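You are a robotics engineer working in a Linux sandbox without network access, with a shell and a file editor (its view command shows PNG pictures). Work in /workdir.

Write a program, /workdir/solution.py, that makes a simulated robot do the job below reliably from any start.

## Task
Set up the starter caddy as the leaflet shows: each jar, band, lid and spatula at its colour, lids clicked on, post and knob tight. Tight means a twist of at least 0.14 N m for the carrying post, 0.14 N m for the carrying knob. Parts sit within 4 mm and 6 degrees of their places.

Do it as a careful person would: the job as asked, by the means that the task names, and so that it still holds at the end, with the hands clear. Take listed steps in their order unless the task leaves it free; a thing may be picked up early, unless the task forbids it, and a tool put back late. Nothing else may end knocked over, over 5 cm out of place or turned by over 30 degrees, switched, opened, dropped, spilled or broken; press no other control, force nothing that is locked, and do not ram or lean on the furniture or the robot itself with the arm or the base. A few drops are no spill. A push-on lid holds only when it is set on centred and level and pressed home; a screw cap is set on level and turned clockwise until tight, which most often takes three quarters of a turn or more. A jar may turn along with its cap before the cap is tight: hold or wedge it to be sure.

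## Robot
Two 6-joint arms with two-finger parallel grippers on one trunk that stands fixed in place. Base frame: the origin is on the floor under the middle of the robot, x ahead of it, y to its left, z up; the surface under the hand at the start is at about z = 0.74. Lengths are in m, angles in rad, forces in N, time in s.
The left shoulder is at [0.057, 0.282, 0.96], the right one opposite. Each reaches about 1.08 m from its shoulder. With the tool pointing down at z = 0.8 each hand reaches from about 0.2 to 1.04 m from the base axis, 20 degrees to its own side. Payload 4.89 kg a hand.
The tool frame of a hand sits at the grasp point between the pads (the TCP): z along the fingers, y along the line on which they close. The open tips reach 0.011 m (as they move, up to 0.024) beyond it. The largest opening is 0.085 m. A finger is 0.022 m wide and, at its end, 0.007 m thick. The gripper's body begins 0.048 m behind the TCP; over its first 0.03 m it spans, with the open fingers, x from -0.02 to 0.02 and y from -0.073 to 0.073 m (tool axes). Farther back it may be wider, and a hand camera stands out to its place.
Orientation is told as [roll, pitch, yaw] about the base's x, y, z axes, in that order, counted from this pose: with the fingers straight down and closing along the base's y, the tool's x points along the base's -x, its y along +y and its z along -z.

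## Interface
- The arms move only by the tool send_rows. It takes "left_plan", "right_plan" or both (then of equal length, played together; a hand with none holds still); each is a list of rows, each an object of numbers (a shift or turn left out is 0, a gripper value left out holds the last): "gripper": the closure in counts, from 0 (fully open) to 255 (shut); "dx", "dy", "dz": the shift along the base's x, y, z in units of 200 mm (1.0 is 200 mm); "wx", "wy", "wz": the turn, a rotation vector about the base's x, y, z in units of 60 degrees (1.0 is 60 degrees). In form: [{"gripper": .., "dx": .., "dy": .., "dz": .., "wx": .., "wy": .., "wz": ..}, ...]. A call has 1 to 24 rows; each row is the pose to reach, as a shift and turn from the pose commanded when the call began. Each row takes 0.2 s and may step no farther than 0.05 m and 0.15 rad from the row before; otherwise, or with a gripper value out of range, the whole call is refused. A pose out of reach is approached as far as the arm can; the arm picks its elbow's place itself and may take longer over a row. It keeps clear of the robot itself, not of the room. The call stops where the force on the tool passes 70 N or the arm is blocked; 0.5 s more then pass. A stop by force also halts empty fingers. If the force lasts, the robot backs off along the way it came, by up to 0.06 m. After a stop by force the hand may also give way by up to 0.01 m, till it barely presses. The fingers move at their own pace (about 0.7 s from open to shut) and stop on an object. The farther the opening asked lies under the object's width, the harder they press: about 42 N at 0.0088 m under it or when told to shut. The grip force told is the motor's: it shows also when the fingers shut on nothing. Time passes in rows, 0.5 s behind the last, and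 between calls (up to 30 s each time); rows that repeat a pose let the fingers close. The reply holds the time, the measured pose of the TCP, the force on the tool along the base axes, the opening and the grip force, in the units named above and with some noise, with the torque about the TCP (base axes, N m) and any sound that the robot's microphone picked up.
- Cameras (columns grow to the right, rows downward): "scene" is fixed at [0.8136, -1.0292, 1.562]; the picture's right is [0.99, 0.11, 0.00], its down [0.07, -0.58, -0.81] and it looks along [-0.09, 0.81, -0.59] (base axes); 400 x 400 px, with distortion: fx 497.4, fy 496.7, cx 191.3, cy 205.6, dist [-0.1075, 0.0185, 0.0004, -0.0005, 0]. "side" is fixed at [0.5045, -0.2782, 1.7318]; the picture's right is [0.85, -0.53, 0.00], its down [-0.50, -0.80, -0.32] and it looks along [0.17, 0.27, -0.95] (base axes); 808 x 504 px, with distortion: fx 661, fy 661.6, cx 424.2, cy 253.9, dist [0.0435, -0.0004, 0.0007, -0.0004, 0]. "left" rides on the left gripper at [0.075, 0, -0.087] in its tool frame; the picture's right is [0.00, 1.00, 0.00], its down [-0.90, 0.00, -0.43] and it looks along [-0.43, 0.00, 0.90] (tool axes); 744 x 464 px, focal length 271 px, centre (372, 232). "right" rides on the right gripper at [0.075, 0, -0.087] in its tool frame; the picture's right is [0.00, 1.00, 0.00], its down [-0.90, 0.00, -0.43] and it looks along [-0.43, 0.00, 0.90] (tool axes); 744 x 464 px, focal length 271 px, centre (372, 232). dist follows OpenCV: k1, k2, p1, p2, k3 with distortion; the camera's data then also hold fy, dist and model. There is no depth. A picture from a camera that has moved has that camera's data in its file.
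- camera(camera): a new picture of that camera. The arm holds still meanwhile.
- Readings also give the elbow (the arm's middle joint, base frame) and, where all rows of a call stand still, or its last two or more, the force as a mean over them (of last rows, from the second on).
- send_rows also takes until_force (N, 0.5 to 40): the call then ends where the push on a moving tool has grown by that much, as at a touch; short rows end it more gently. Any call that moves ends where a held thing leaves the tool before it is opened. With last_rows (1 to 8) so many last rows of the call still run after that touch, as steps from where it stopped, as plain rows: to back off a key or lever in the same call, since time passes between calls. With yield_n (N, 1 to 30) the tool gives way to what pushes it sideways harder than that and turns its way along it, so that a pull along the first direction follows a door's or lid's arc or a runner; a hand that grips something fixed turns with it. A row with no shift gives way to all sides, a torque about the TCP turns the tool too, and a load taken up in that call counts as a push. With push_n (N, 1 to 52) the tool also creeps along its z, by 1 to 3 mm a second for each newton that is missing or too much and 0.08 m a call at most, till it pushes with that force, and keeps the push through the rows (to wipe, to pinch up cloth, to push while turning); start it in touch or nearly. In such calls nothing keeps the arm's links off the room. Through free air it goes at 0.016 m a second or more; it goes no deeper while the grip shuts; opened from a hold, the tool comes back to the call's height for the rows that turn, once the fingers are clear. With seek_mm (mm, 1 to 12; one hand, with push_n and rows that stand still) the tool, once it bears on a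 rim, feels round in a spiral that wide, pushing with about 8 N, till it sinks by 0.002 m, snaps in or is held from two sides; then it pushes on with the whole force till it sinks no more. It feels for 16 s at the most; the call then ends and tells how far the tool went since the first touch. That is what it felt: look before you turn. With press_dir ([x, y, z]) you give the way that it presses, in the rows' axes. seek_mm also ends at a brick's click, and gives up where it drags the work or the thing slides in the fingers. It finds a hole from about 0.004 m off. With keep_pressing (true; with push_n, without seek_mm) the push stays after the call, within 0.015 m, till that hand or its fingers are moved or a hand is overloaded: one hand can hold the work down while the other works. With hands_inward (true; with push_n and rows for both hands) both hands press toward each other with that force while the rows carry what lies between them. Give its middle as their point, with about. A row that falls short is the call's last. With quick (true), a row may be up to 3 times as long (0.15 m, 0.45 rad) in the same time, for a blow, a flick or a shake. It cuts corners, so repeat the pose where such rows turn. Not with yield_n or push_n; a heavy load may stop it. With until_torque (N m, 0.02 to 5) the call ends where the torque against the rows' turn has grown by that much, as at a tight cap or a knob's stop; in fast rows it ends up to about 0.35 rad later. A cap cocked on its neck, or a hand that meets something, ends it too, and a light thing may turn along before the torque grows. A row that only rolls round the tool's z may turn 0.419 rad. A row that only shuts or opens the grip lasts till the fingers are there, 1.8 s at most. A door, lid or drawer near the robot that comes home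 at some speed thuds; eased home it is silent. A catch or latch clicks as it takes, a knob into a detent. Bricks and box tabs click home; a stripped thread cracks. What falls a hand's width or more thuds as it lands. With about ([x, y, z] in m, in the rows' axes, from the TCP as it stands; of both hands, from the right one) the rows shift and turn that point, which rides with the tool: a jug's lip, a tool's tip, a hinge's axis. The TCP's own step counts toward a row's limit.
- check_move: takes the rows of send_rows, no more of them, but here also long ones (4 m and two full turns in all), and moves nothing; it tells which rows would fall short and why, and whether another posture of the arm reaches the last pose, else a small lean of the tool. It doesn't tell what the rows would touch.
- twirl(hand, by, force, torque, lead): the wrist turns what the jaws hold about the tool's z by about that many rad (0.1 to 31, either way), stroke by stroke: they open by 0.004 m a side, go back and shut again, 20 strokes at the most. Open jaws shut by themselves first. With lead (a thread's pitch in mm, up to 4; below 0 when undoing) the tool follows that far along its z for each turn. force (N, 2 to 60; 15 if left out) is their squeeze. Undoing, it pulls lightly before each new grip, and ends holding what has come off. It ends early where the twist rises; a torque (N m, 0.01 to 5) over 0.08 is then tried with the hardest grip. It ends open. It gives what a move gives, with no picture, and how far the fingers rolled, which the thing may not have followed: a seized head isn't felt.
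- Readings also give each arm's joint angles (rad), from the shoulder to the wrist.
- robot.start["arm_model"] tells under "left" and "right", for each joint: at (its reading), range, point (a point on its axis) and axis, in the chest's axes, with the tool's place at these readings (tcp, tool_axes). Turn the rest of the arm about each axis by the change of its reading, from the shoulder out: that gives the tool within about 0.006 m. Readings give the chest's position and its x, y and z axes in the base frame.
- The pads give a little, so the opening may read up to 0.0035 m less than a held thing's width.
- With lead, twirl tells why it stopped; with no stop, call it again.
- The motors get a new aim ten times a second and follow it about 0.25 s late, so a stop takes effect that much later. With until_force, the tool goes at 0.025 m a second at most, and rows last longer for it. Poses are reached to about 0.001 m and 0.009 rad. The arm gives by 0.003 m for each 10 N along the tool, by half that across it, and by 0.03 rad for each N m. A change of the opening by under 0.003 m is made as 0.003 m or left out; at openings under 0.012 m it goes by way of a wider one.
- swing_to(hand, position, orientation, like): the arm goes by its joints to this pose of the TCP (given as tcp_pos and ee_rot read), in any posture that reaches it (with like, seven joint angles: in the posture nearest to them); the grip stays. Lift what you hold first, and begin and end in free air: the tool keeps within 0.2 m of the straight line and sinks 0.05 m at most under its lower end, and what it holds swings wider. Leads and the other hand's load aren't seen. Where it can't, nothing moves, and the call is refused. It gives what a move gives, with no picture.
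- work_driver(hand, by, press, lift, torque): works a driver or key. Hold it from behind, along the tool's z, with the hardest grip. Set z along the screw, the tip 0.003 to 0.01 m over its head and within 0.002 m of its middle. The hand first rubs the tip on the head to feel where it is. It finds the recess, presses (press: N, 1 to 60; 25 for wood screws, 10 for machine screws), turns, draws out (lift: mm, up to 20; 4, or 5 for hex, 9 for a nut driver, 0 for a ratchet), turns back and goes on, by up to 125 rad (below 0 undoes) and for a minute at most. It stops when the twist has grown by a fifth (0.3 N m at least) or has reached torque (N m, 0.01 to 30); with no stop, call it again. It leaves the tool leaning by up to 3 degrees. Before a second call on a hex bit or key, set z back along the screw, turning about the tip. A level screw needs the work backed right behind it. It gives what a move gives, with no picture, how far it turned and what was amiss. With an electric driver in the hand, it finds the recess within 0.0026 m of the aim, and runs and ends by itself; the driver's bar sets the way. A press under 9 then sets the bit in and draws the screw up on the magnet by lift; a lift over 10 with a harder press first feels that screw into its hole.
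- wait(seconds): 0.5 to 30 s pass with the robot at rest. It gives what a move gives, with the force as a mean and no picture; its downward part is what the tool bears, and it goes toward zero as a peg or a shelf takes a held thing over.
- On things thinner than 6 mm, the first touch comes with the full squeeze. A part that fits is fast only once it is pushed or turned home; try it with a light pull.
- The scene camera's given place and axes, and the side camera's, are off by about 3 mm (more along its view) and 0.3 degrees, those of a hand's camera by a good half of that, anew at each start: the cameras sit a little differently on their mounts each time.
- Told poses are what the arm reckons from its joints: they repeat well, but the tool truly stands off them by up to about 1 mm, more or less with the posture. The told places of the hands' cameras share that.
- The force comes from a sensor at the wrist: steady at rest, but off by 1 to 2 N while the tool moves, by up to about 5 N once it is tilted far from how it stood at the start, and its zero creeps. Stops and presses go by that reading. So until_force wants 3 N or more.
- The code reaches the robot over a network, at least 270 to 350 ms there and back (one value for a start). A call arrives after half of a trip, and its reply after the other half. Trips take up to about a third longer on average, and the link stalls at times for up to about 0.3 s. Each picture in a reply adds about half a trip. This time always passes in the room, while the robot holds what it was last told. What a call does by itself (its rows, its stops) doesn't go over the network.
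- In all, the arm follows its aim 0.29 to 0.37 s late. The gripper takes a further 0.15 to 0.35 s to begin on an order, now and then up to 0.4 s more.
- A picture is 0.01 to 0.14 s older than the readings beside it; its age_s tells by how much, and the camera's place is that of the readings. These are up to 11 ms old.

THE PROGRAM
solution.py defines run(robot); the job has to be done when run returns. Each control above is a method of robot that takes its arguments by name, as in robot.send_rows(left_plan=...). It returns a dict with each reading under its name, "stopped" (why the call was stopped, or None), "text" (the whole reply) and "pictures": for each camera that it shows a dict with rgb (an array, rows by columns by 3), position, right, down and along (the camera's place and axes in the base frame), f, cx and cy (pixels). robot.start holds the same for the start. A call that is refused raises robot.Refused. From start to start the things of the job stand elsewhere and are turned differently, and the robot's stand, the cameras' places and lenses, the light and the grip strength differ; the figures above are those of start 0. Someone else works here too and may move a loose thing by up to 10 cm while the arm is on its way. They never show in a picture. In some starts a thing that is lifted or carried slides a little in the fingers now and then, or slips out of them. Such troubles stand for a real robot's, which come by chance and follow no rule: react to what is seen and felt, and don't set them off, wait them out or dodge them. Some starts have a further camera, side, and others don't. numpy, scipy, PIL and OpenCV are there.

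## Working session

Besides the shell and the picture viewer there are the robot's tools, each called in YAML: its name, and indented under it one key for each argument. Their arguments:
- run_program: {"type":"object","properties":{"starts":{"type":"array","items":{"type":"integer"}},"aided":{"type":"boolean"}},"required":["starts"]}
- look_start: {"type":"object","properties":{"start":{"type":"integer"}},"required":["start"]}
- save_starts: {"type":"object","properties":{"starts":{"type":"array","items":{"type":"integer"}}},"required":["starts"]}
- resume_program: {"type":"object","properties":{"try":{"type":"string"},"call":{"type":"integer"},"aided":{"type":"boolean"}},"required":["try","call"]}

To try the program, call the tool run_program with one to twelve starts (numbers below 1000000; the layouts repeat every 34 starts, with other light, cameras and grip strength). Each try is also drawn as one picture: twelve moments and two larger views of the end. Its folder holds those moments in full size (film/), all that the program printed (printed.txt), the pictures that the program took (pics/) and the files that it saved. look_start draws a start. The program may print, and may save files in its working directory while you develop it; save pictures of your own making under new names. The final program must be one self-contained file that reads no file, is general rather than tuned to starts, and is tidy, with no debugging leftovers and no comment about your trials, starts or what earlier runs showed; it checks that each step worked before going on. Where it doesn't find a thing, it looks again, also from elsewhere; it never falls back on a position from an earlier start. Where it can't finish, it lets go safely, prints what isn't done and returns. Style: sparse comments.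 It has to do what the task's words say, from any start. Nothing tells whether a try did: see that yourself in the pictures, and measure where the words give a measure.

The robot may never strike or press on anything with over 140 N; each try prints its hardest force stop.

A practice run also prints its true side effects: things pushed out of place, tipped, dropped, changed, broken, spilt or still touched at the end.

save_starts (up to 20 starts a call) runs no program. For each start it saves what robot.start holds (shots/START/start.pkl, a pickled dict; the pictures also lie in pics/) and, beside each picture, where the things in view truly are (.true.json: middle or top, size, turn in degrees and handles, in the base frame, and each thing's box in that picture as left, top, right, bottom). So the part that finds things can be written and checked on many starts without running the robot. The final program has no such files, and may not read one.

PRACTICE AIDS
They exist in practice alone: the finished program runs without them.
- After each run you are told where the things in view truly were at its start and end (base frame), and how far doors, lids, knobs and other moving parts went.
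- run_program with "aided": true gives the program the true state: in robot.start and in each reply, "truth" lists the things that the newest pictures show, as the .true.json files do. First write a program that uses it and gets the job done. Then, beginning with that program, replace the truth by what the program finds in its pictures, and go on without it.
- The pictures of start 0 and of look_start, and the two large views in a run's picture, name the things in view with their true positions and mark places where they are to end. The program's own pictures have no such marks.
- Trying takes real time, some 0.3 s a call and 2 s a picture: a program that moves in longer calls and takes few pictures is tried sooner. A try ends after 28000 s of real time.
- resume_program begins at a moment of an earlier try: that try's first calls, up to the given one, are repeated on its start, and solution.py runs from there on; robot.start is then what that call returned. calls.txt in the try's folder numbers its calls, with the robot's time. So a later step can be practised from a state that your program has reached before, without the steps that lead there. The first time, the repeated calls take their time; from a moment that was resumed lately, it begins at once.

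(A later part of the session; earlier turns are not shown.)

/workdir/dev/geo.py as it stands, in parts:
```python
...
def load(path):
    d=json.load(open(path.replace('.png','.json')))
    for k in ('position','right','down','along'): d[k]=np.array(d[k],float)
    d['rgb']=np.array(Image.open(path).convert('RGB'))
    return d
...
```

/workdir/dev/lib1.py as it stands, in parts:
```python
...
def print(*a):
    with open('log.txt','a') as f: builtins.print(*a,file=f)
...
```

```bash
cd /workdir; ls; ls dev runs | head -60
```

```text
dev
pics
runs
shots
solution.py
start0
dev:
geo.py
lib0.py
lib1.py
mont.py
truth.py

runs:
003_start0
004_start2
005_start12
007_start0
008_start11
008_start15
008_start17
008_start28
008_start29
008_start3
008_start32
008_start4
008_start42
008_start7
```

```bash
cd /workdir; cat dev/geo.py dev/lib1.py dev/truth.py dev/mont.py; cat solution.py | tail -80
```

```text
import json, numpy as np, cv2
from PIL import Image, ImageDraw
def load(path):
    d=json.load(open(path.replace('.png','.json')))
    for k in ('position','right','down','along'): d[k]=np.array(d[k],float)
    d['rgb']=np.array(Image.open(path).convert('RGB'))
    return d
def axes(c):
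    M=np.array([c['right'],c['down'],c['along']]); u,_,v=np.linalg.svd(M); return u@v
def proj(c,P):
    q=(np.asarray(P,float)-c['position'])@axes(c).T
    x=q[...,0]/q[...,2]; y=q[...,1]/q[...,2]
    if 'dist' in c:
        k1,k2,p1,p2,k3=c['dist']; r=x*x+y*y; f=1+k1*r+k2*r*r+k3*r**3
        x,y=x*f+2*p1*x*y+p2*(r+2*x*x), y*f+p1*(r+2*y*y)+2*p2*x*y
    return np.stack([c['cx']+c['f']*x,c['cy']+c.get('fy',c['f'])*y],-1)
def ray(c,uv):
    uv=np.asarray(uv,float)
    if 'dist' in c:
        K=np.array([[c['f'],0,c['cx']],[0,c['fy'],c['cy']],[0,0,1]])
        xy=cv2.undistortPoints(uv.reshape(-1,1,2),K,np.array(c['dist'],float)).reshape(uv.shape)
    else: xy=(uv-[c['cx'],c['cy']])/c['f']
    d=np.concatenate([xy,np.ones(xy.shape[:-1]+(1,))],-1)@axes(c)
    return d/np.linalg.norm(d,axis=-1,keepdims=True)
def onz(c,uv,z):
    d=ray(c,uv); return c['position']+d*((z-c['position'][2])/d[...,2])[...,None]
def tri(obs):
    A=np.zeros((3,3));b=np.zeros(3)
    for c,uv in obs:
        d=ray(c,uv); M=np.eye(3)-np.outer(d,d); A+=M; b+=M@c['position']
    return np.linalg.solve(A,b)
def plane(c,o,ex,ey,xr,yr,res):
    xs=np.arange(xr[0],xr[1]+1e-9,res); ys=np.arange(yr[1],yr[0]-1e-9,-res)
    P=np.array(o)+xs[None,:,None]*np.array(ex)+ys[:,None,None]*np.array(ey)
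    uv=proj(c,P).astype(np.float32)-0.5
    return cv2.remap(c['rgb'],uv[...,0],uv[...,1],cv2.INTER_CUBIC)
def grid(im,xr,yr,res,step=0.01):
    im=Image.fromarray(im); d=ImageDraw.Draw(im,'RGBA')
    for x in np.arange(np.ceil(xr[0]/step)*step,xr[1],step):
        u=(x-xr[0])/res; d.line([(u,0),(u,im.height)],fill=(0,255,255,70)); d.text((u+1,1),f'{x*1000:.0f}',fill=(255,255,255))
    for y in np.arange(np.ceil(yr[0]/step)*step,yr[1],step):
        v=(yr[1]-y)/res; d.line([(0,v),(im.width,v)],fill=(0,255,255,70)); d.text((1,v),f'{y*1000:.0f}' if abs(y)<0.5 else f'{y:.3f}',fill=(255,255,255))
    return im
import math, time, pickle
import numpy as np
from scipy.spatial.transform import Rotation as Rot
R0=np.diag([-1.,1.,-1.])
def rot_of(rpy): return Rot.from_euler('xyz',rpy).as_matrix()@R0
def Rz(a): return Rot.from_euler('z',a).as_matrix()
def Ry(a): return Rot.from_euler('y',a).as_matrix()
def down(yaw,pitch=0.): return Rz(yaw)@Ry(pitch)@R0
D=math.radians
class Arm:
    def __init__(s,robot,name):
        s.robot=robot; s.n=name; s.r=robot.start
    @property
    def p(s): return np.array(s.r[s.n+'_tcp_pos'])
    @property
    def R(s): return rot_of(s.r[s.n+'_ee_rot'])
    @property
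    def w(s): return s.r[s.n+'_gripper_width']
    def rows(s,rows,**kw):
        s.r=s.robot.send_rows(**{s.n+'_plan':rows},**kw)
        extra=[l for l in s.r['text'].split('\n') if not l.startswith(('time','left_','right_','chest','left joints','right joints'))]
        if extra: print('   !',s.r['time'],s.n,extra)
        return s.r
    def grip(s,w): return s.rows([{'gripper':int(np.clip(round(255*(1-w/0.0855)),0,255))}])
    def move(s,p=None,R=None,step=0.045,hold=0,**kw):
        p=s.p if p is None else np.array(p,float); R=s.R if R is None else R
        while True:
            d=p-s.p; w=Rot.from_matrix(R@s.R.T).as_rotvec()
            n=max(1,math.ceil(np.linalg.norm(d)/step),math.ceil(np.linalg.norm(w)/0.14))
            m=min(n,24-hold)
            rows=[]
            for k in list(range(1,m+1))+[m]*hold:
                a=d*k/n/0.2; b=w*k/n/D(60)
                rows.append({k:float(v) for k,v in dict(dx=a[0],dy=a[1],dz=a[2],wx=b[0],wy=b[1],wz=b[2]).items()})
            r=s.rows(rows,**kw)
            if r['stopped'] or m==n: return r
    def err(s,p,R): return (np.round((s.p-p)*1000,1).tolist(),np.round(Rot.from_matrix(s.R@R.T).as_rotvec()*1000).tolist())
    def pic(s,tag):
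        r=s.robot.camera(camera=s.n)
        LOG.append((tag,s.n,{k:v for k,v in s.r.items() if k!='pictures'},r.get('truth'),{k:v for k,v in r['pictures'][s.n].items() if k!='rgb'}))
        return r
LOG=[]
import builtins
def print(*a):
    with open('log.txt','a') as f: builtins.print(*a,file=f)
def find(r,name): return [t for t in r['truth'] if name in t['name']]
import json,glob
def truth(i):
    T={}
    for f in glob.glob(f'/workdir/shots/{i%34}/pics/*.true.json'):
        for th in json.load(open(f))['things']: T[(th['name'],tuple(th['centre']))]=th
    return list(T.values())
import sys
from PIL import Image, ImageDraw
def mont(files,out,cols,scale=1.0,labels=None):
    ims=[Image.open(f).convert('RGB') if isinstance(f,str) else f for f in files]
    ims=[im.resize((int(im.width*scale),int(im.height*scale)),Image.LANCZOS) if scale!=1 else im for im in ims]
    w=max(i.width for i in ims);h=max(i.height for i in ims)
    rows=(len(ims)+cols-1)//cols
    M=Image.new('RGB',(w*cols,h*rows))
    d=ImageDraw.Draw(M)
    for k,im in enumerate(ims):
        M.paste(im,((k%cols)*w,(k//cols)*h))
        lab=labels[k] if labels else (files[k][-40:] if isinstance(files[k],str) else str(k))
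        d.text(((k%cols)*w+3,(k//cols)*h+3),lab,fill=(255,255,0))
    M.save(out)
if __name__=='__main__':
    mont(sys.argv[4:],sys.argv[1],int(sys.argv[2]),float(sys.argv[3]))
import math, time, pickle
import numpy as np
from scipy.spatial.transform import Rotation as Rot
R0=np.diag([-1.,1.,-1.])
def rot_of(rpy): return Rot.from_euler('xyz',rpy).as_matrix()@R0
def Rz(a): return Rot.from_euler('z',a).as_matrix()
def Ry(a): return Rot.from_euler('y',a).as_matrix()
def down(yaw,pitch=0.): return Rz(yaw)@Ry(pitch)@R0
D=math.radians
class Arm:
    def __init__(s,robot,name):
        s.robot=robot; s.n=name; s.r=robot.start
    @property
    def p(s): return np.array(s.r[s.n+'_tcp_pos'])
    @property
    def R(s): return rot_of(s.r[s.n+'_ee_rot'])
    @property
    def w(s): return s.r[s.n+'_gripper_width']
    def rows(s,rows,**kw):
        s.r=s.robot.send_rows(**{s.n+'_plan':rows},**kw)
        extra=[l for l in s.r['text'].split('\n') if not l.startswith(('time','left_','right_','chest','left joints','right joints'))]
        if extra: print('   !',s.r['time'],s.n,extra)
        return s.r
    def grip(s,w): return s.rows([{'gripper':int(np.clip(round(255*(1-w/0.0855)),0,255))}])
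    def move(s,p=None,R=None,step=0.045,hold=0,**kw):
        p=s.p if p is None else np.array(p,float); R=s.R if R is None else R
        while True:
            d=p-s.p; w=Rot.from_matrix(R@s.R.T).as_rotvec()
            n=max(1,math.ceil(np.linalg.norm(d)/step),math.ceil(np.linalg.norm(w)/0.14))
            m=min(n,24-hold)
            rows=[]
            for k in list(range(1,m+1))+[m]*hold:
                a=d*k/n/0.2; b=w*k/n/D(60)
                rows.append({k:float(v) for k,v in dict(dx=a[0],dy=a[1],dz=a[2],wx=b[0],wy=b[1],wz=b[2]).items()})
            r=s.rows(rows,**kw)
            if r['stopped'] or m==n: return r
    def err(s,p,R): return (np.round((s.p-p)*1000,1).tolist(),np.round(Rot.from_matrix(s.R@R.T).as_rotvec()*1000).tolist())
    def pic(s,tag):
        r=s.robot.camera(camera=s.n)
        LOG.append((tag,s.n,{k:v for k,v in s.r.items() if k!='pictures'},r.get('truth'),{k:v for k,v in r['pictures'][s.n].items() if k!='rgb'}))
        return r
LOG=[]
import builtins
def print(*a):
    with open('log.txt','a') as f: builtins.print(*a,file=f)
def find(r,name): return [t for t in r['truth'] if name in t['name']]
def run(robot):
    try: go(robot)
    finally: pickle.dump(LOG,open('log.pkl','wb'))
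def go(robot):
    L=Arm(robot,'left'); A=Arm(robot,'right')
    park={'left':([0.42,0.42,1.1],down(0)),'right':([0.42,-0.45,1.1],down(0))}
    A.move(*park['right'])
    b=find(robot.start,'caddy base')[0]; bc=np.array(b['centre'][:2])
    for H,sg in ((L,1),(A,-1)):
        for p,yaw,pit in ([((0.48,0.25,1.1),0,0),((0.70,0.28,1.1),0,0),((0.76,0.08,1.1),-15,-15)] if sg>0 else [((0.48,-0.12,1.1),0,0),((0.70,-0.25,1.1),0,0),((0.80,-0.12,1.1),15,-15)]):
            H.move(p,down(D(yaw),D(pit))); H.pic('survey')
        phi=math.atan2(bc[1]-0.42*sg,bc[0]-0.06)
        H.move([*bc,1.0],down(phi))
        for yaw,z in ((-120,0.98),(-40,0.92),(40,0.98),(120,0.92)):
            p,R=np.array([*bc,z]),down(phi+D(yaw))
            H.move(p,R); H.pic('calib')
        H.move([*bc,1.0],down(phi))
        if sg>0: H.move(*park[H.n])
    if b['yaw'] in (-141,14):
        H.move([*bc,0.92],down(0))
        for key,unit,n in (('dx',0.0003/0.2,10),('dz',-0.0003/0.2,10),('dy',0.0003/0.2,10),('wy',0.003/D(60),10),('wy',-0.003/D(60),6)):
            print(key)
            for k in range(n):
                r=H.rows([{key:unit}]); print(r['right_tcp_pos'],r['right_ee_rot'],r['right_joint angles'])
```

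View /workdir/start0/pics/000_side.png

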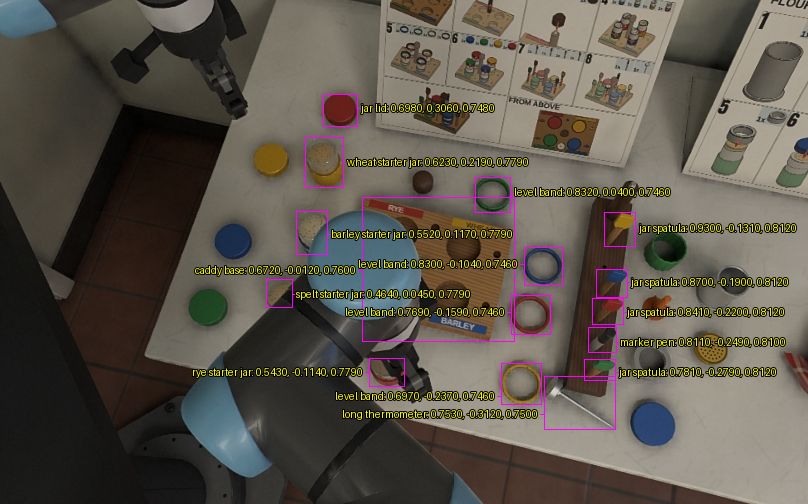

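```bash
cd /workdir; ls runs/004_start2 runs/004_start2/pics runs/005_start12/pics runs/007_start0/pics | head -150; ls pics | head -30; cat shots/0/pics/*side*.true.json | head -60
```

```text
runs/004_start2:
calls.txt
film
film.png
pics
printed.txt
solution.py

runs/004_start2/pics:
000_left.json
000_left.png
000_right.json
000_right.png
000_scene.json
000_scene.png
000_side.json
000_side.png
005_right.json
005_right.png
007_right.json
007_right.png
009_right.json
009_right.png
012_right.json
012_right.png
014_right.json
014_right.png
016_right.json
016_right.png
019_right.json
019_right.png
021_right.json
021_right.png
023_right.json
023_right.png
029_right.json
029_right.png
031_right.json
031_right.png
033_right.json
033_right.png
037_right.json
037_right.png
041_right.json
041_right.png

runs/005_start12/pics:
000_left.json
000_left.png
000_right.json
000_right.png
000_scene.json
000_scene.png
000_side.json
000_side.png
023_right.json
023_right.png
026_right.json
026_right.png
029_right.json
029_right.png
034_right.json
034_right.png
039_right.json
039_right.png
042_right.json
042_right.png
045_right.json
045_right.png
056_right.json
056_right.png
059_right.json
059_right.png
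062_right.json
062_right.png
064_right.json
064_right.png

runs/007_start0/pics:
000_left.json
000_left.png
000_right.json
000_right.png
000_scene.json
000_scene.png
000_side.json
000_side.png
003_left.json
003_left.png
006_left.json
006_left.png
008_left.json
008_left.png
013_left.json
013_left.png
017_left.json
017_left.png
024_left.json
024_left.png
028_left.json
028_left.png
031_left.json
031_left.png
033_left.json
033_left.png
038_left.json
038_left.png
042_left.json
042_left.png
047_left.json
047_left.png
056_left.json
056_left.png
061_left.json
061_left.png
065_left.json
065_left.png
070_left.json
070_left.png
079_left.json
079_left.png
084_left.json
084_left.png
088_left.json
088_left.png
093_left.json
093_left.png
101_left.json
101_left.png
106_left.json
106_left.png
110_left.json
110_left.png
115_left.json
115_left.png
126_right.json
126_right.png
128_right.json
128_right.png
130_right.json
130_right.png
135_right.json
135_right.png
139_right.json
139_right.png
145_right.json
145_right.png
149_right.json
149_right.png
151_right.json
{"time_s": 0.0, "things": [{"name": "caddy base", "centre": [0.672, -0.012, 0.76], "size": [0.24, 0.176, 0.04], "yaw": -46.0, "tilt": 0, "foot_top_z": [0.74, 0.78], "box": [362, 197, 514, 341]}, {"name": "rye starter jar", "centre": [0.543, -0.114, 0.779], "size": [0.053, 0.053, 0.078], "yaw": 125.0, "tilt": 0, "foot_top_z": [0.74, 0.818], "box": [369, 358, 404, 386]}, {"name": "level band", "centre": [0.769, -0.159, 0.746], "size": [0.058, 0.058, 0.012], "yaw": -51.0, "tilt": 0, "foot_top_z": [0.74, 0.752], "box": [511, 295, 550, 334]}, {"name": "jar spatula", "centre": [0.841, -0.22, 0.812], "size": [0.022, 0.011, 0.132], "yaw": -45.0, "tilt": 0, "foot_top_z": [0.746, 0.878], "box": [592, 298, 623, 324]}, {"name": "wheat starter jar",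 "centre": [0.623, 0.219, 0.779], "size": [0.053, 0.053, 0.078], "yaw": 149.0, "tilt": 0, "foot_top_z": [0.74, 0.818], "box": [305, 137, 343, 187]}, {"name": "level band", "centre": [0.697, -0.237, 0.746], "size": [0.058, 0.058, 0.012], "yaw": 91.0, "tilt": 0, "foot_top_z": [0.74, 0.752], "box": [501, 363, 541, 404]}, {"name": "jar spatula", "centre": [0.93, -0.131, 0.812], "size": [0.022, 0.011, 0.132], "yaw": -45.0, "tilt": 0, "foot_top_z": [0.746, 0.878], "box": [604, 212, 635, 246]}, {"name": "spelt starter jar", "centre": [0.464, 0.045, 0.779], "size": [0.053, 0.053, 0.078], "yaw": -107.0, "tilt": 0, "foot_top_z": [0.74, 0.818], "box": [266, 279, 292, 307]}, {"name": "level band", "centre": [0.832, 0.04, 0.746], "size": [0.058, 0.058, 0.012], "yaw": -18.0, "tilt": 0, "foot_top_z": [0.74, 0.752], "box": [475, 177, 510, 212]}, {"name": "jar spatula", "centre": [0.781, -0.279, 0.812], "size": [0.022, 0.011, 0.132], "yaw": -45.0, "tilt": 0, "foot_top_z": [0.746, 0.878], "box": [584, 359, 615, 380]}, {"name": "barley starter jar", "centre": [0.552, 0.117, 0.779], "size": [0.053, 0.053, 0.078], "yaw": -71.0, "tilt": 0, "foot_top_z": [0.74, 0.818], "box": [296, 211, 327, 254]}, {"name": "level band", "centre": [0.83, -0.104, 0.746], "size": [0.058, 0.058, 0.012], "yaw": -123.0, "tilt": 0, "foot_top_z": [0.74, 0.752], "box": [524, 247, 562, 285]}, {"name": "jar spatula", "centre": [0.87, -0.19, 0.812], "size": [0.022, 0.011, 0.132], "yaw": -45.0, "tilt": 0, "foot_top_z": [0.746, 0.878], "box": [596, 269, 627, 297]}, {"name": "long thermometer", "centre": [0.753, -0.312, 0.75], "size": [0.036, 0.036, 0.11], "yaw": -154.0, "tilt": 81, "foot_top_z": [0.724, 0.777], "box": [544, 376, 615, 429]}, {"name": "marker pen", "centre": [0.811, -0.249, 0.81], "size": [0.014, 0.014, 0.128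], "yaw": -45.0, "tilt": 0, "foot_top_z": [0.746, 0.874], "box": [588, 327, 616, 352]}, {"name": "jar lid", "centre": [0.698, 0.306, 0.748], "size": [0.055, 0.055, 0.016], "yaw": 99.0, "tilt": 0, "foot_top_z": [0.74, 0.756], "box": [323, 94, 357, 126]}]}
```

```bash
cd /workdir; python dev/mont.py /tmp/a.png 2 1.0 $(ls runs/008_start3/pics/*left.png | head -3) $(ls runs/008_start3/pics/*right.png | head -4 | tail -3); ls runs/008_start3/pics
```

```text
000_left.json
000_left.png
000_right.json
000_right.png
000_scene.json
000_scene.png
000_side.json
000_side.png
003_left.json
003_left.png
006_left.json
006_left.png
008_left.json
008_left.png
012_left.json
012_left.png
015_left.json
015_left.png
017_left.json
017_left.png
020_left.json
020_left.png
025_right.json
025_right.png
028_right.json
028_right.png
030_right.json
030_right.png
034_right.json
034_right.png
036_right.json
036_right.png
039_right.json
039_right.png
041_right.json
041_right.png
```

```bash
cd /workdir; P=runs/008_start3/pics; python dev/mont.py /tmp/a.png 2 1.0 $P/003_left.png $P/006_left.png $P/008_left.png $P/025_right.png $P/028_right.png $P/030_right.png; python dev/mont.py /tmp/b.png 2 1.0 $P/012_left.png $P/015_left.png $P/017_left.png $P/020_left.png
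```

```text
(no output)
```

View /tmp/a.png

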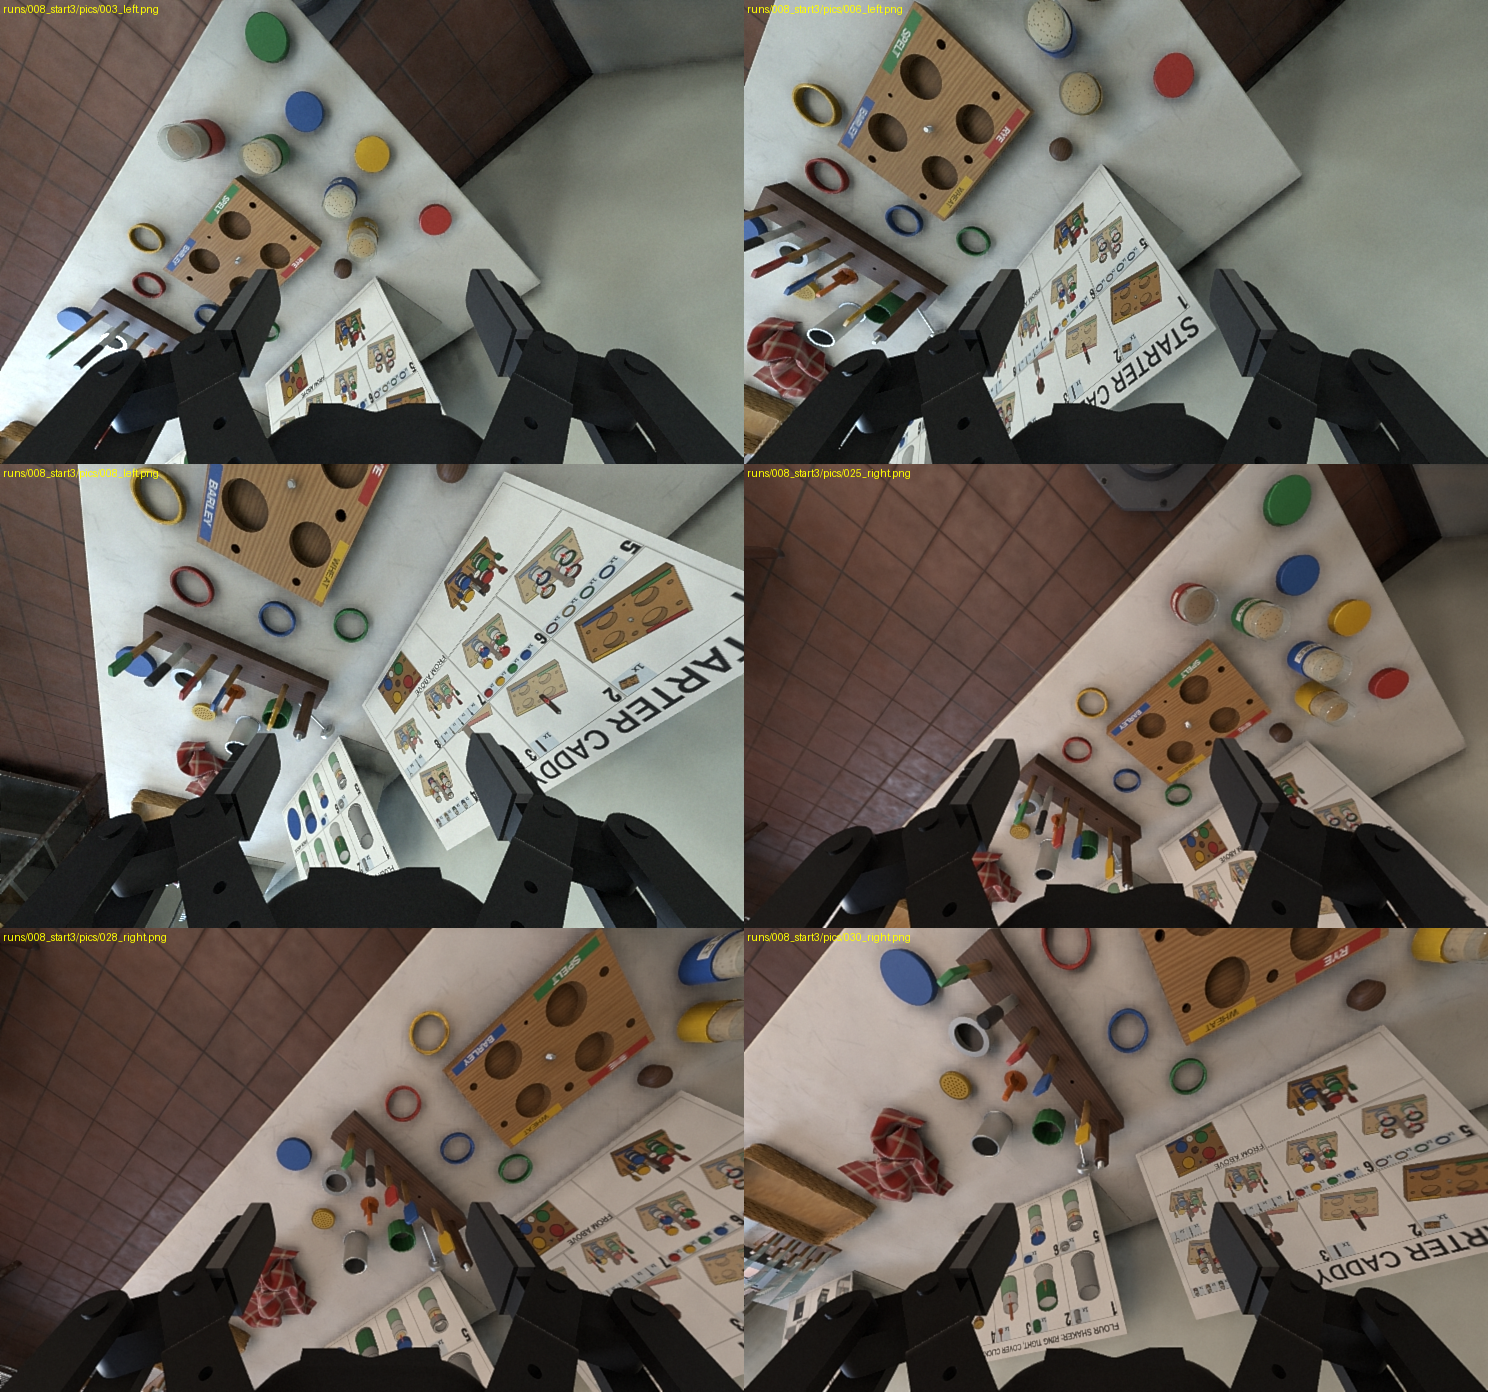

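View /tmp/b.png

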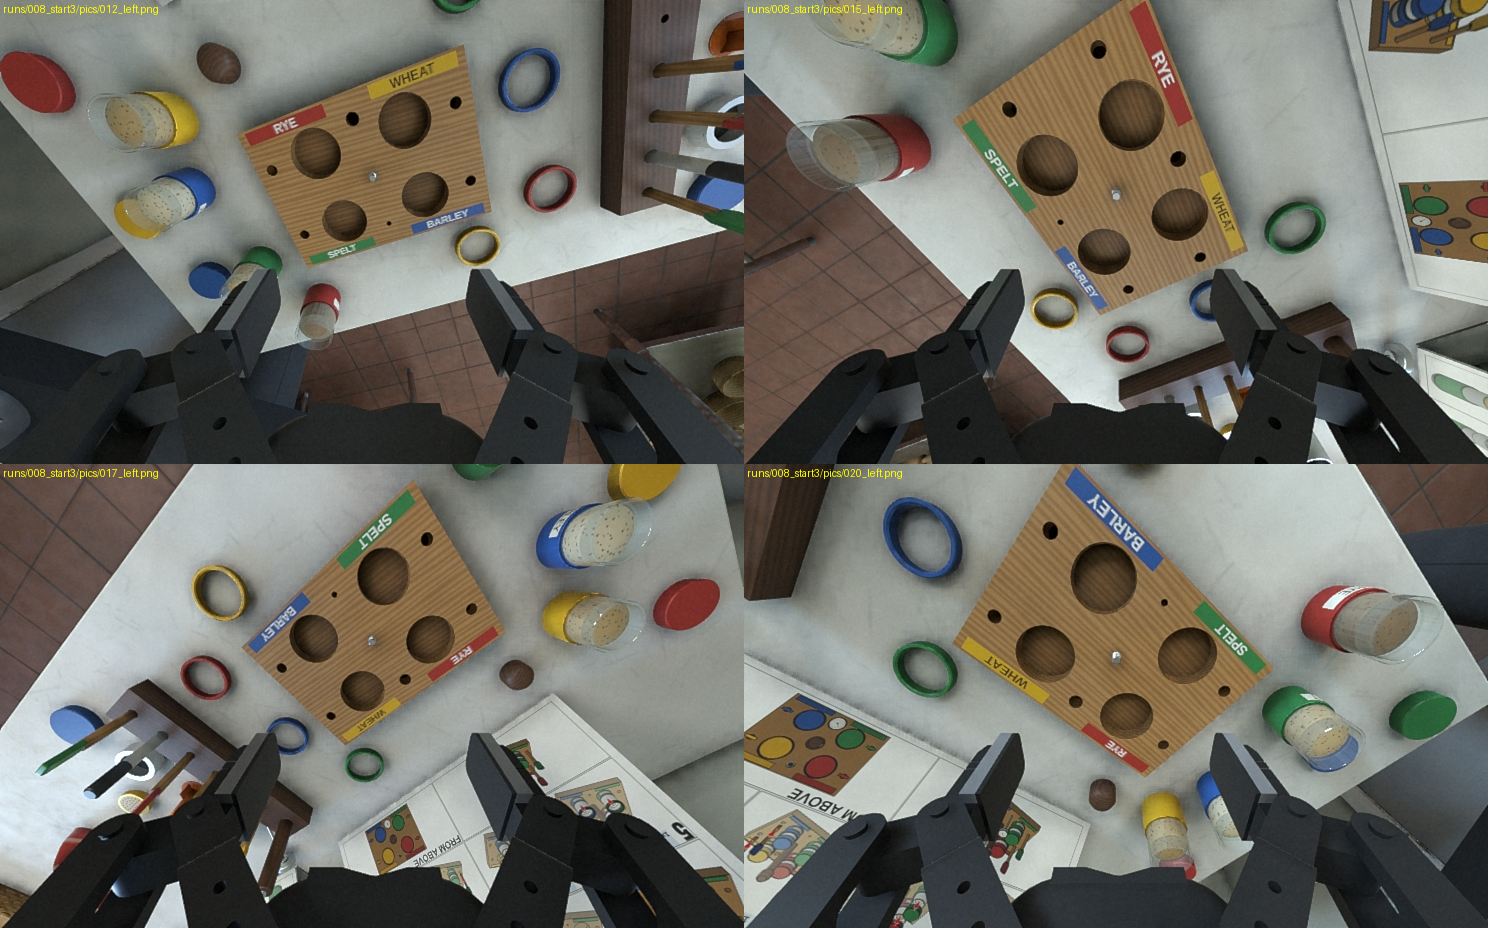

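```bash
cd /workdir; mkdir -p src; cat > dev/data.py <<'E'
import pickle,glob,numpy as np,sys
from PIL import Image
sys.path.insert(0,'/workdir/dev')
from truth import truth
RUNS=[3,4,7,11,15,17,28,29,32,42]
def dataset(s,run='008'):
    d=f'/workdir/runs/{run}_start{s}'
    L=pickle.load(open(d+'/log.pkl','rb'))
    F=[f for f in sorted(glob.glob(d+'/pics/*.png')) if not f.split('/')[-1].startswith('000')]
    out=[]
    for (tag,arm,r,tr,cam),f in zip(L,F):
        cam=dict(cam); cam['rgb']=np.array(Image.open(f).convert('RGB'))
        out.append(dict(tag=tag,arm=arm,r=r,truth=tr,pic=cam,file=f))
    return out
E
python - <<'E'
import sys,pickle;sys.path.insert(0,'dev')
from data import *
D=dataset(3)
print({k:v for k,v in D[4]['pic'].items() if k!='rgb'})
print({k:v for k,v in D[4]['r'].items() if k.startswith('left')})
S=pickle.load(open('shots/3/start.pkl','rb'))
print(S.keys())
import pprint
pprint.pprint(S['arm_model'],width=170,compact=True)
for i in range(0,34,4):
    S=pickle.load(open(f'shots/{i}/start.pkl','rb'))
    print(i,S['chest position'],S['chest axes'],S['left_tcp_pos'],S['right_tcp_pos'],S['left_ee_rot'],S['right_ee_rot'],S['pictures']['left']['f'],S['pictures']['left']['cx'],list(S['pictures']))
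E
```

```text
{'position': array([0.6399, 0.0833, 1.0074]), 'right': array([ 0.9614,  0.2754, -0.0015]), 'down': array([ 0.2492, -0.8674,  0.4306]), 'along': array([ 0.1173, -0.4143, -0.9025]), 'f': 271.1, 'cx': 372.0, 'cy': 232.0, 'age_s': 0.025}
{'left_tcp_pos': [0.6612, 0.0114, 0.9202], 'left_ee_rot': [-0.002, 0.003, -1.291], 'left_wrist_force': [-0.1, 0.1, 0.1], 'left_wrist_torque': [-0.01, -0.02, 0.02], 'left_gripper_width': 0.0852, 'left_gripper_force': 0.1, 'left_joint angles': [0.412, 0.628, 0.0, 1.311, 1.937, 1.573, -0.88], 'left_elbow': [0.286, 0.3142, 1.3041], "left joints allow a turn about the tool's z of": [2.094, -3.84]}
dict_keys(['stopped', 'text', 'time', 'left_tcp_pos', 'left_ee_rot', 'left_wrist_force', 'left_wrist_torque', 'left_gripper_width', 'left_gripper_force', 'left_joint angles', 'left_elbow', 'right_tcp_pos', 'right_ee_rot', 'right_wrist_force', 'right_wrist_torque', 'right_gripper_width', 'right_gripper_force', 'right_joint angles', 'right_elbow', 'chest position', 'chest axes', 'pictures', 'arm_model'])
{'left': {'at': [-0.12025, 0.36233, 0.0, 1.54601, 1.90817, 1.57062, -0.12043],
          'axis': [[0.0, 0.0, -1.0], [-0.12, 0.9928, 0.0], [0.0, 0.0, 0.0], [-0.12, 0.9928, 0.0], [0.12, -0.9928, 0.0], [0.9928, 0.12, -0.0001], [0.0001, 0.0002, 1.0]],
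          'point': [[0.06, 0.42, 0.0], [0.0766, 0.283, 0.0], [0.0766, 0.283, 0.0], [0.2104, 0.4311, 0.3974], [0.5776, 0.4755, 0.2676], [0.5929, 0.3494, 0.2676],
                    [0.6921, 0.3614, 0.1676]],
          'range': [[-2.96706, 2.96706], [-1.65806, 1.95477], [0.0, 0.0], [0.03491, 2.86234], [-1.15192, 4.76475], [-2.96706, 2.96706], [-3.05433, 3.05433]],
          'slides': [False, False, False, False, False, False, False],
          'tcp': [0.6921, 0.3614, 0.0255],
          'tool_axes': [[-1.0, 0.0002, 0.0001], [0.0002, 1.0, -0.0002], [-0.0001, -0.0002, -1.0]]},
 'right': {'at': [0.1857, 0.34435, 0.0, 1.55596, 1.89927, 1.57219, 0.18588],
           'axis': [[0.0, 0.0, 1.0], [-0.1847, 0.9828, 0.0], [0.0, 0.0, 0.0], [-0.1847, 0.9828, 0.0], [0.1847, -0.9828, 0.0], [-0.9828, -0.1847, 0.0012],
                    [-0.0009, -0.0016, -1.0]],
           'point': [[0.06, -0.42, 0.0], [0.0345, -0.2844, 0.0], [0.0345, -0.2844, 0.0], [0.1997, -0.3866, 0.4], [0.5643, -0.3181, 0.2731], [0.5408, -0.1933, 0.2731],
                     [0.639, -0.175, 0.173]],
           'range': [[-2.96706, 2.96706], [-1.65806, 1.95477], [0.0, 0.0], [0.03491, 2.86234], [-1.15192, 4.76475], [-2.96706, 2.96706], [-3.05433, 3.05433]],
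           'slides': [False, False, False, False, False, False, False],
           'tcp': [0.6389, -0.1752, 0.031],
           'tool_axes': [[-1.0, 0.0002, 0.0009], [0.0002, 1.0, -0.0016], [-0.0009, -0.0016, -1.0]]}}
0 [-0.0, 0.0001, 0.9602] [[1.0, 0.0002, 0.0], [-0.0002, 1.0, 0.0], [0.0, 0.0, 1.0]] [0.5376, 0.2741, 0.9931] [0.5442, -0.136, 1.0228] [0.0, 0.0, 0.0] [0.0, 0.0, 0.0] 271.1 372.0 ['scene', 'right', 'left', 'side']
4 [-0.0001, 0.0001, 0.9601] [[1.0, 0.0, 0.0], [0.0, 1.0, 0.0], [0.0, 0.0, 1.0]] [0.6296, 0.3093, 1.0579] [0.5276, -0.1888, 1.0936] [0.002, 0.0, 0.0] [0.0, 0.0, 0.0] 271.1 372.0 ['scene', 'right', 'left', 'side']
8 [-0.0002, 0.0, 0.96] [[1.0, 0.0002, 0.0], [-0.0002, 1.0, 0.0], [0.0, 0.0, 1.0]] [0.6969, 0.3841, 1.0641] [0.6125, -0.291, 1.0508] [0.0, 0.0, 0.0] [0.0, 0.0, 0.0] 271.1 372.0 ['scene', 'right', 'left', 'side']
12 [0.0, -0.0, 0.9599] [[1.0, -0.0004, 0.0], [0.0004, 1.0, 0.0], [0.0, 0.0, 1.0]] [0.5882, 0.2917, 1.0717] [0.6603, -0.2653, 0.9937] [0.0, 0.0, 0.0] [0.0, 0.0, -0.002] 271.1 372.0 ['scene', 'right', 'left', 'side']
16 [0.0001, -0.0001, 0.96] [[1.0, 0.0002, 0.0], [-0.0002, 1.0, 0.0], [0.0, 0.0, 1.0]] [0.6157, 0.3722, 1.0642] [0.5433, -0.1379, 1.0534] [0.0, 0.0, 0.002] [0.0, 0.0, 0.0] 271.1 372.0 ['scene', 'right', 'left', 'side']
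20 [0.0001, 0.0003, 0.96] [[1.0, 0.0, 0.0], [0.0, 1.0, 0.0], [0.0, 0.0, 1.0]] [0.6205, 0.3904, 1.084] [0.6147, -0.0894, 1.0484] [0.0, 0.0, 0.0] [0.0, 0.0, 0.0] 271.1 372.0 ['scene', 'right', 'left', 'side']
24 [-0.0001, -0.0, 0.9601] [[1.0, 0.0, 0.0], [0.0, 1.0, 0.0], [0.0, 0.0, 1.0]] [0.608, 0.4741, 1.0812] [0.6417, -0.0754, 0.996] [0.002, 0.0, 0.0] [0.0, 0.0, 0.0] 271.1 372.0 ['scene', 'right', 'left', 'side']
28 [-0.0, 0.0002, 0.9598] [[1.0, 0.0002, 0.0], [-0.0002, 1.0, 0.0], [0.0, 0.0, 1.0]] [0.6581, 0.4503, 1.0895] [0.5515, -0.1029, 1.0076] [0.0, 0.0, 0.002] [0.0, 0.0, 0.0] 271.1 372.0 ['scene', 'right', 'left', 'side']
32 [0.0, -0.0002, 0.96] [[1.0, -0.0004, 0.0], [0.0004, 1.0, 0.0], [0.0, 0.0, 1.0]] [0.56, 0.2482, 0.9971] [0.5892, -0.1816, 1.0445] [0.0, 0.0, 0.0] [0.0, 0.0, -0.002] 271.1 372.0 ['scene', 'right', 'left', 'side']
```

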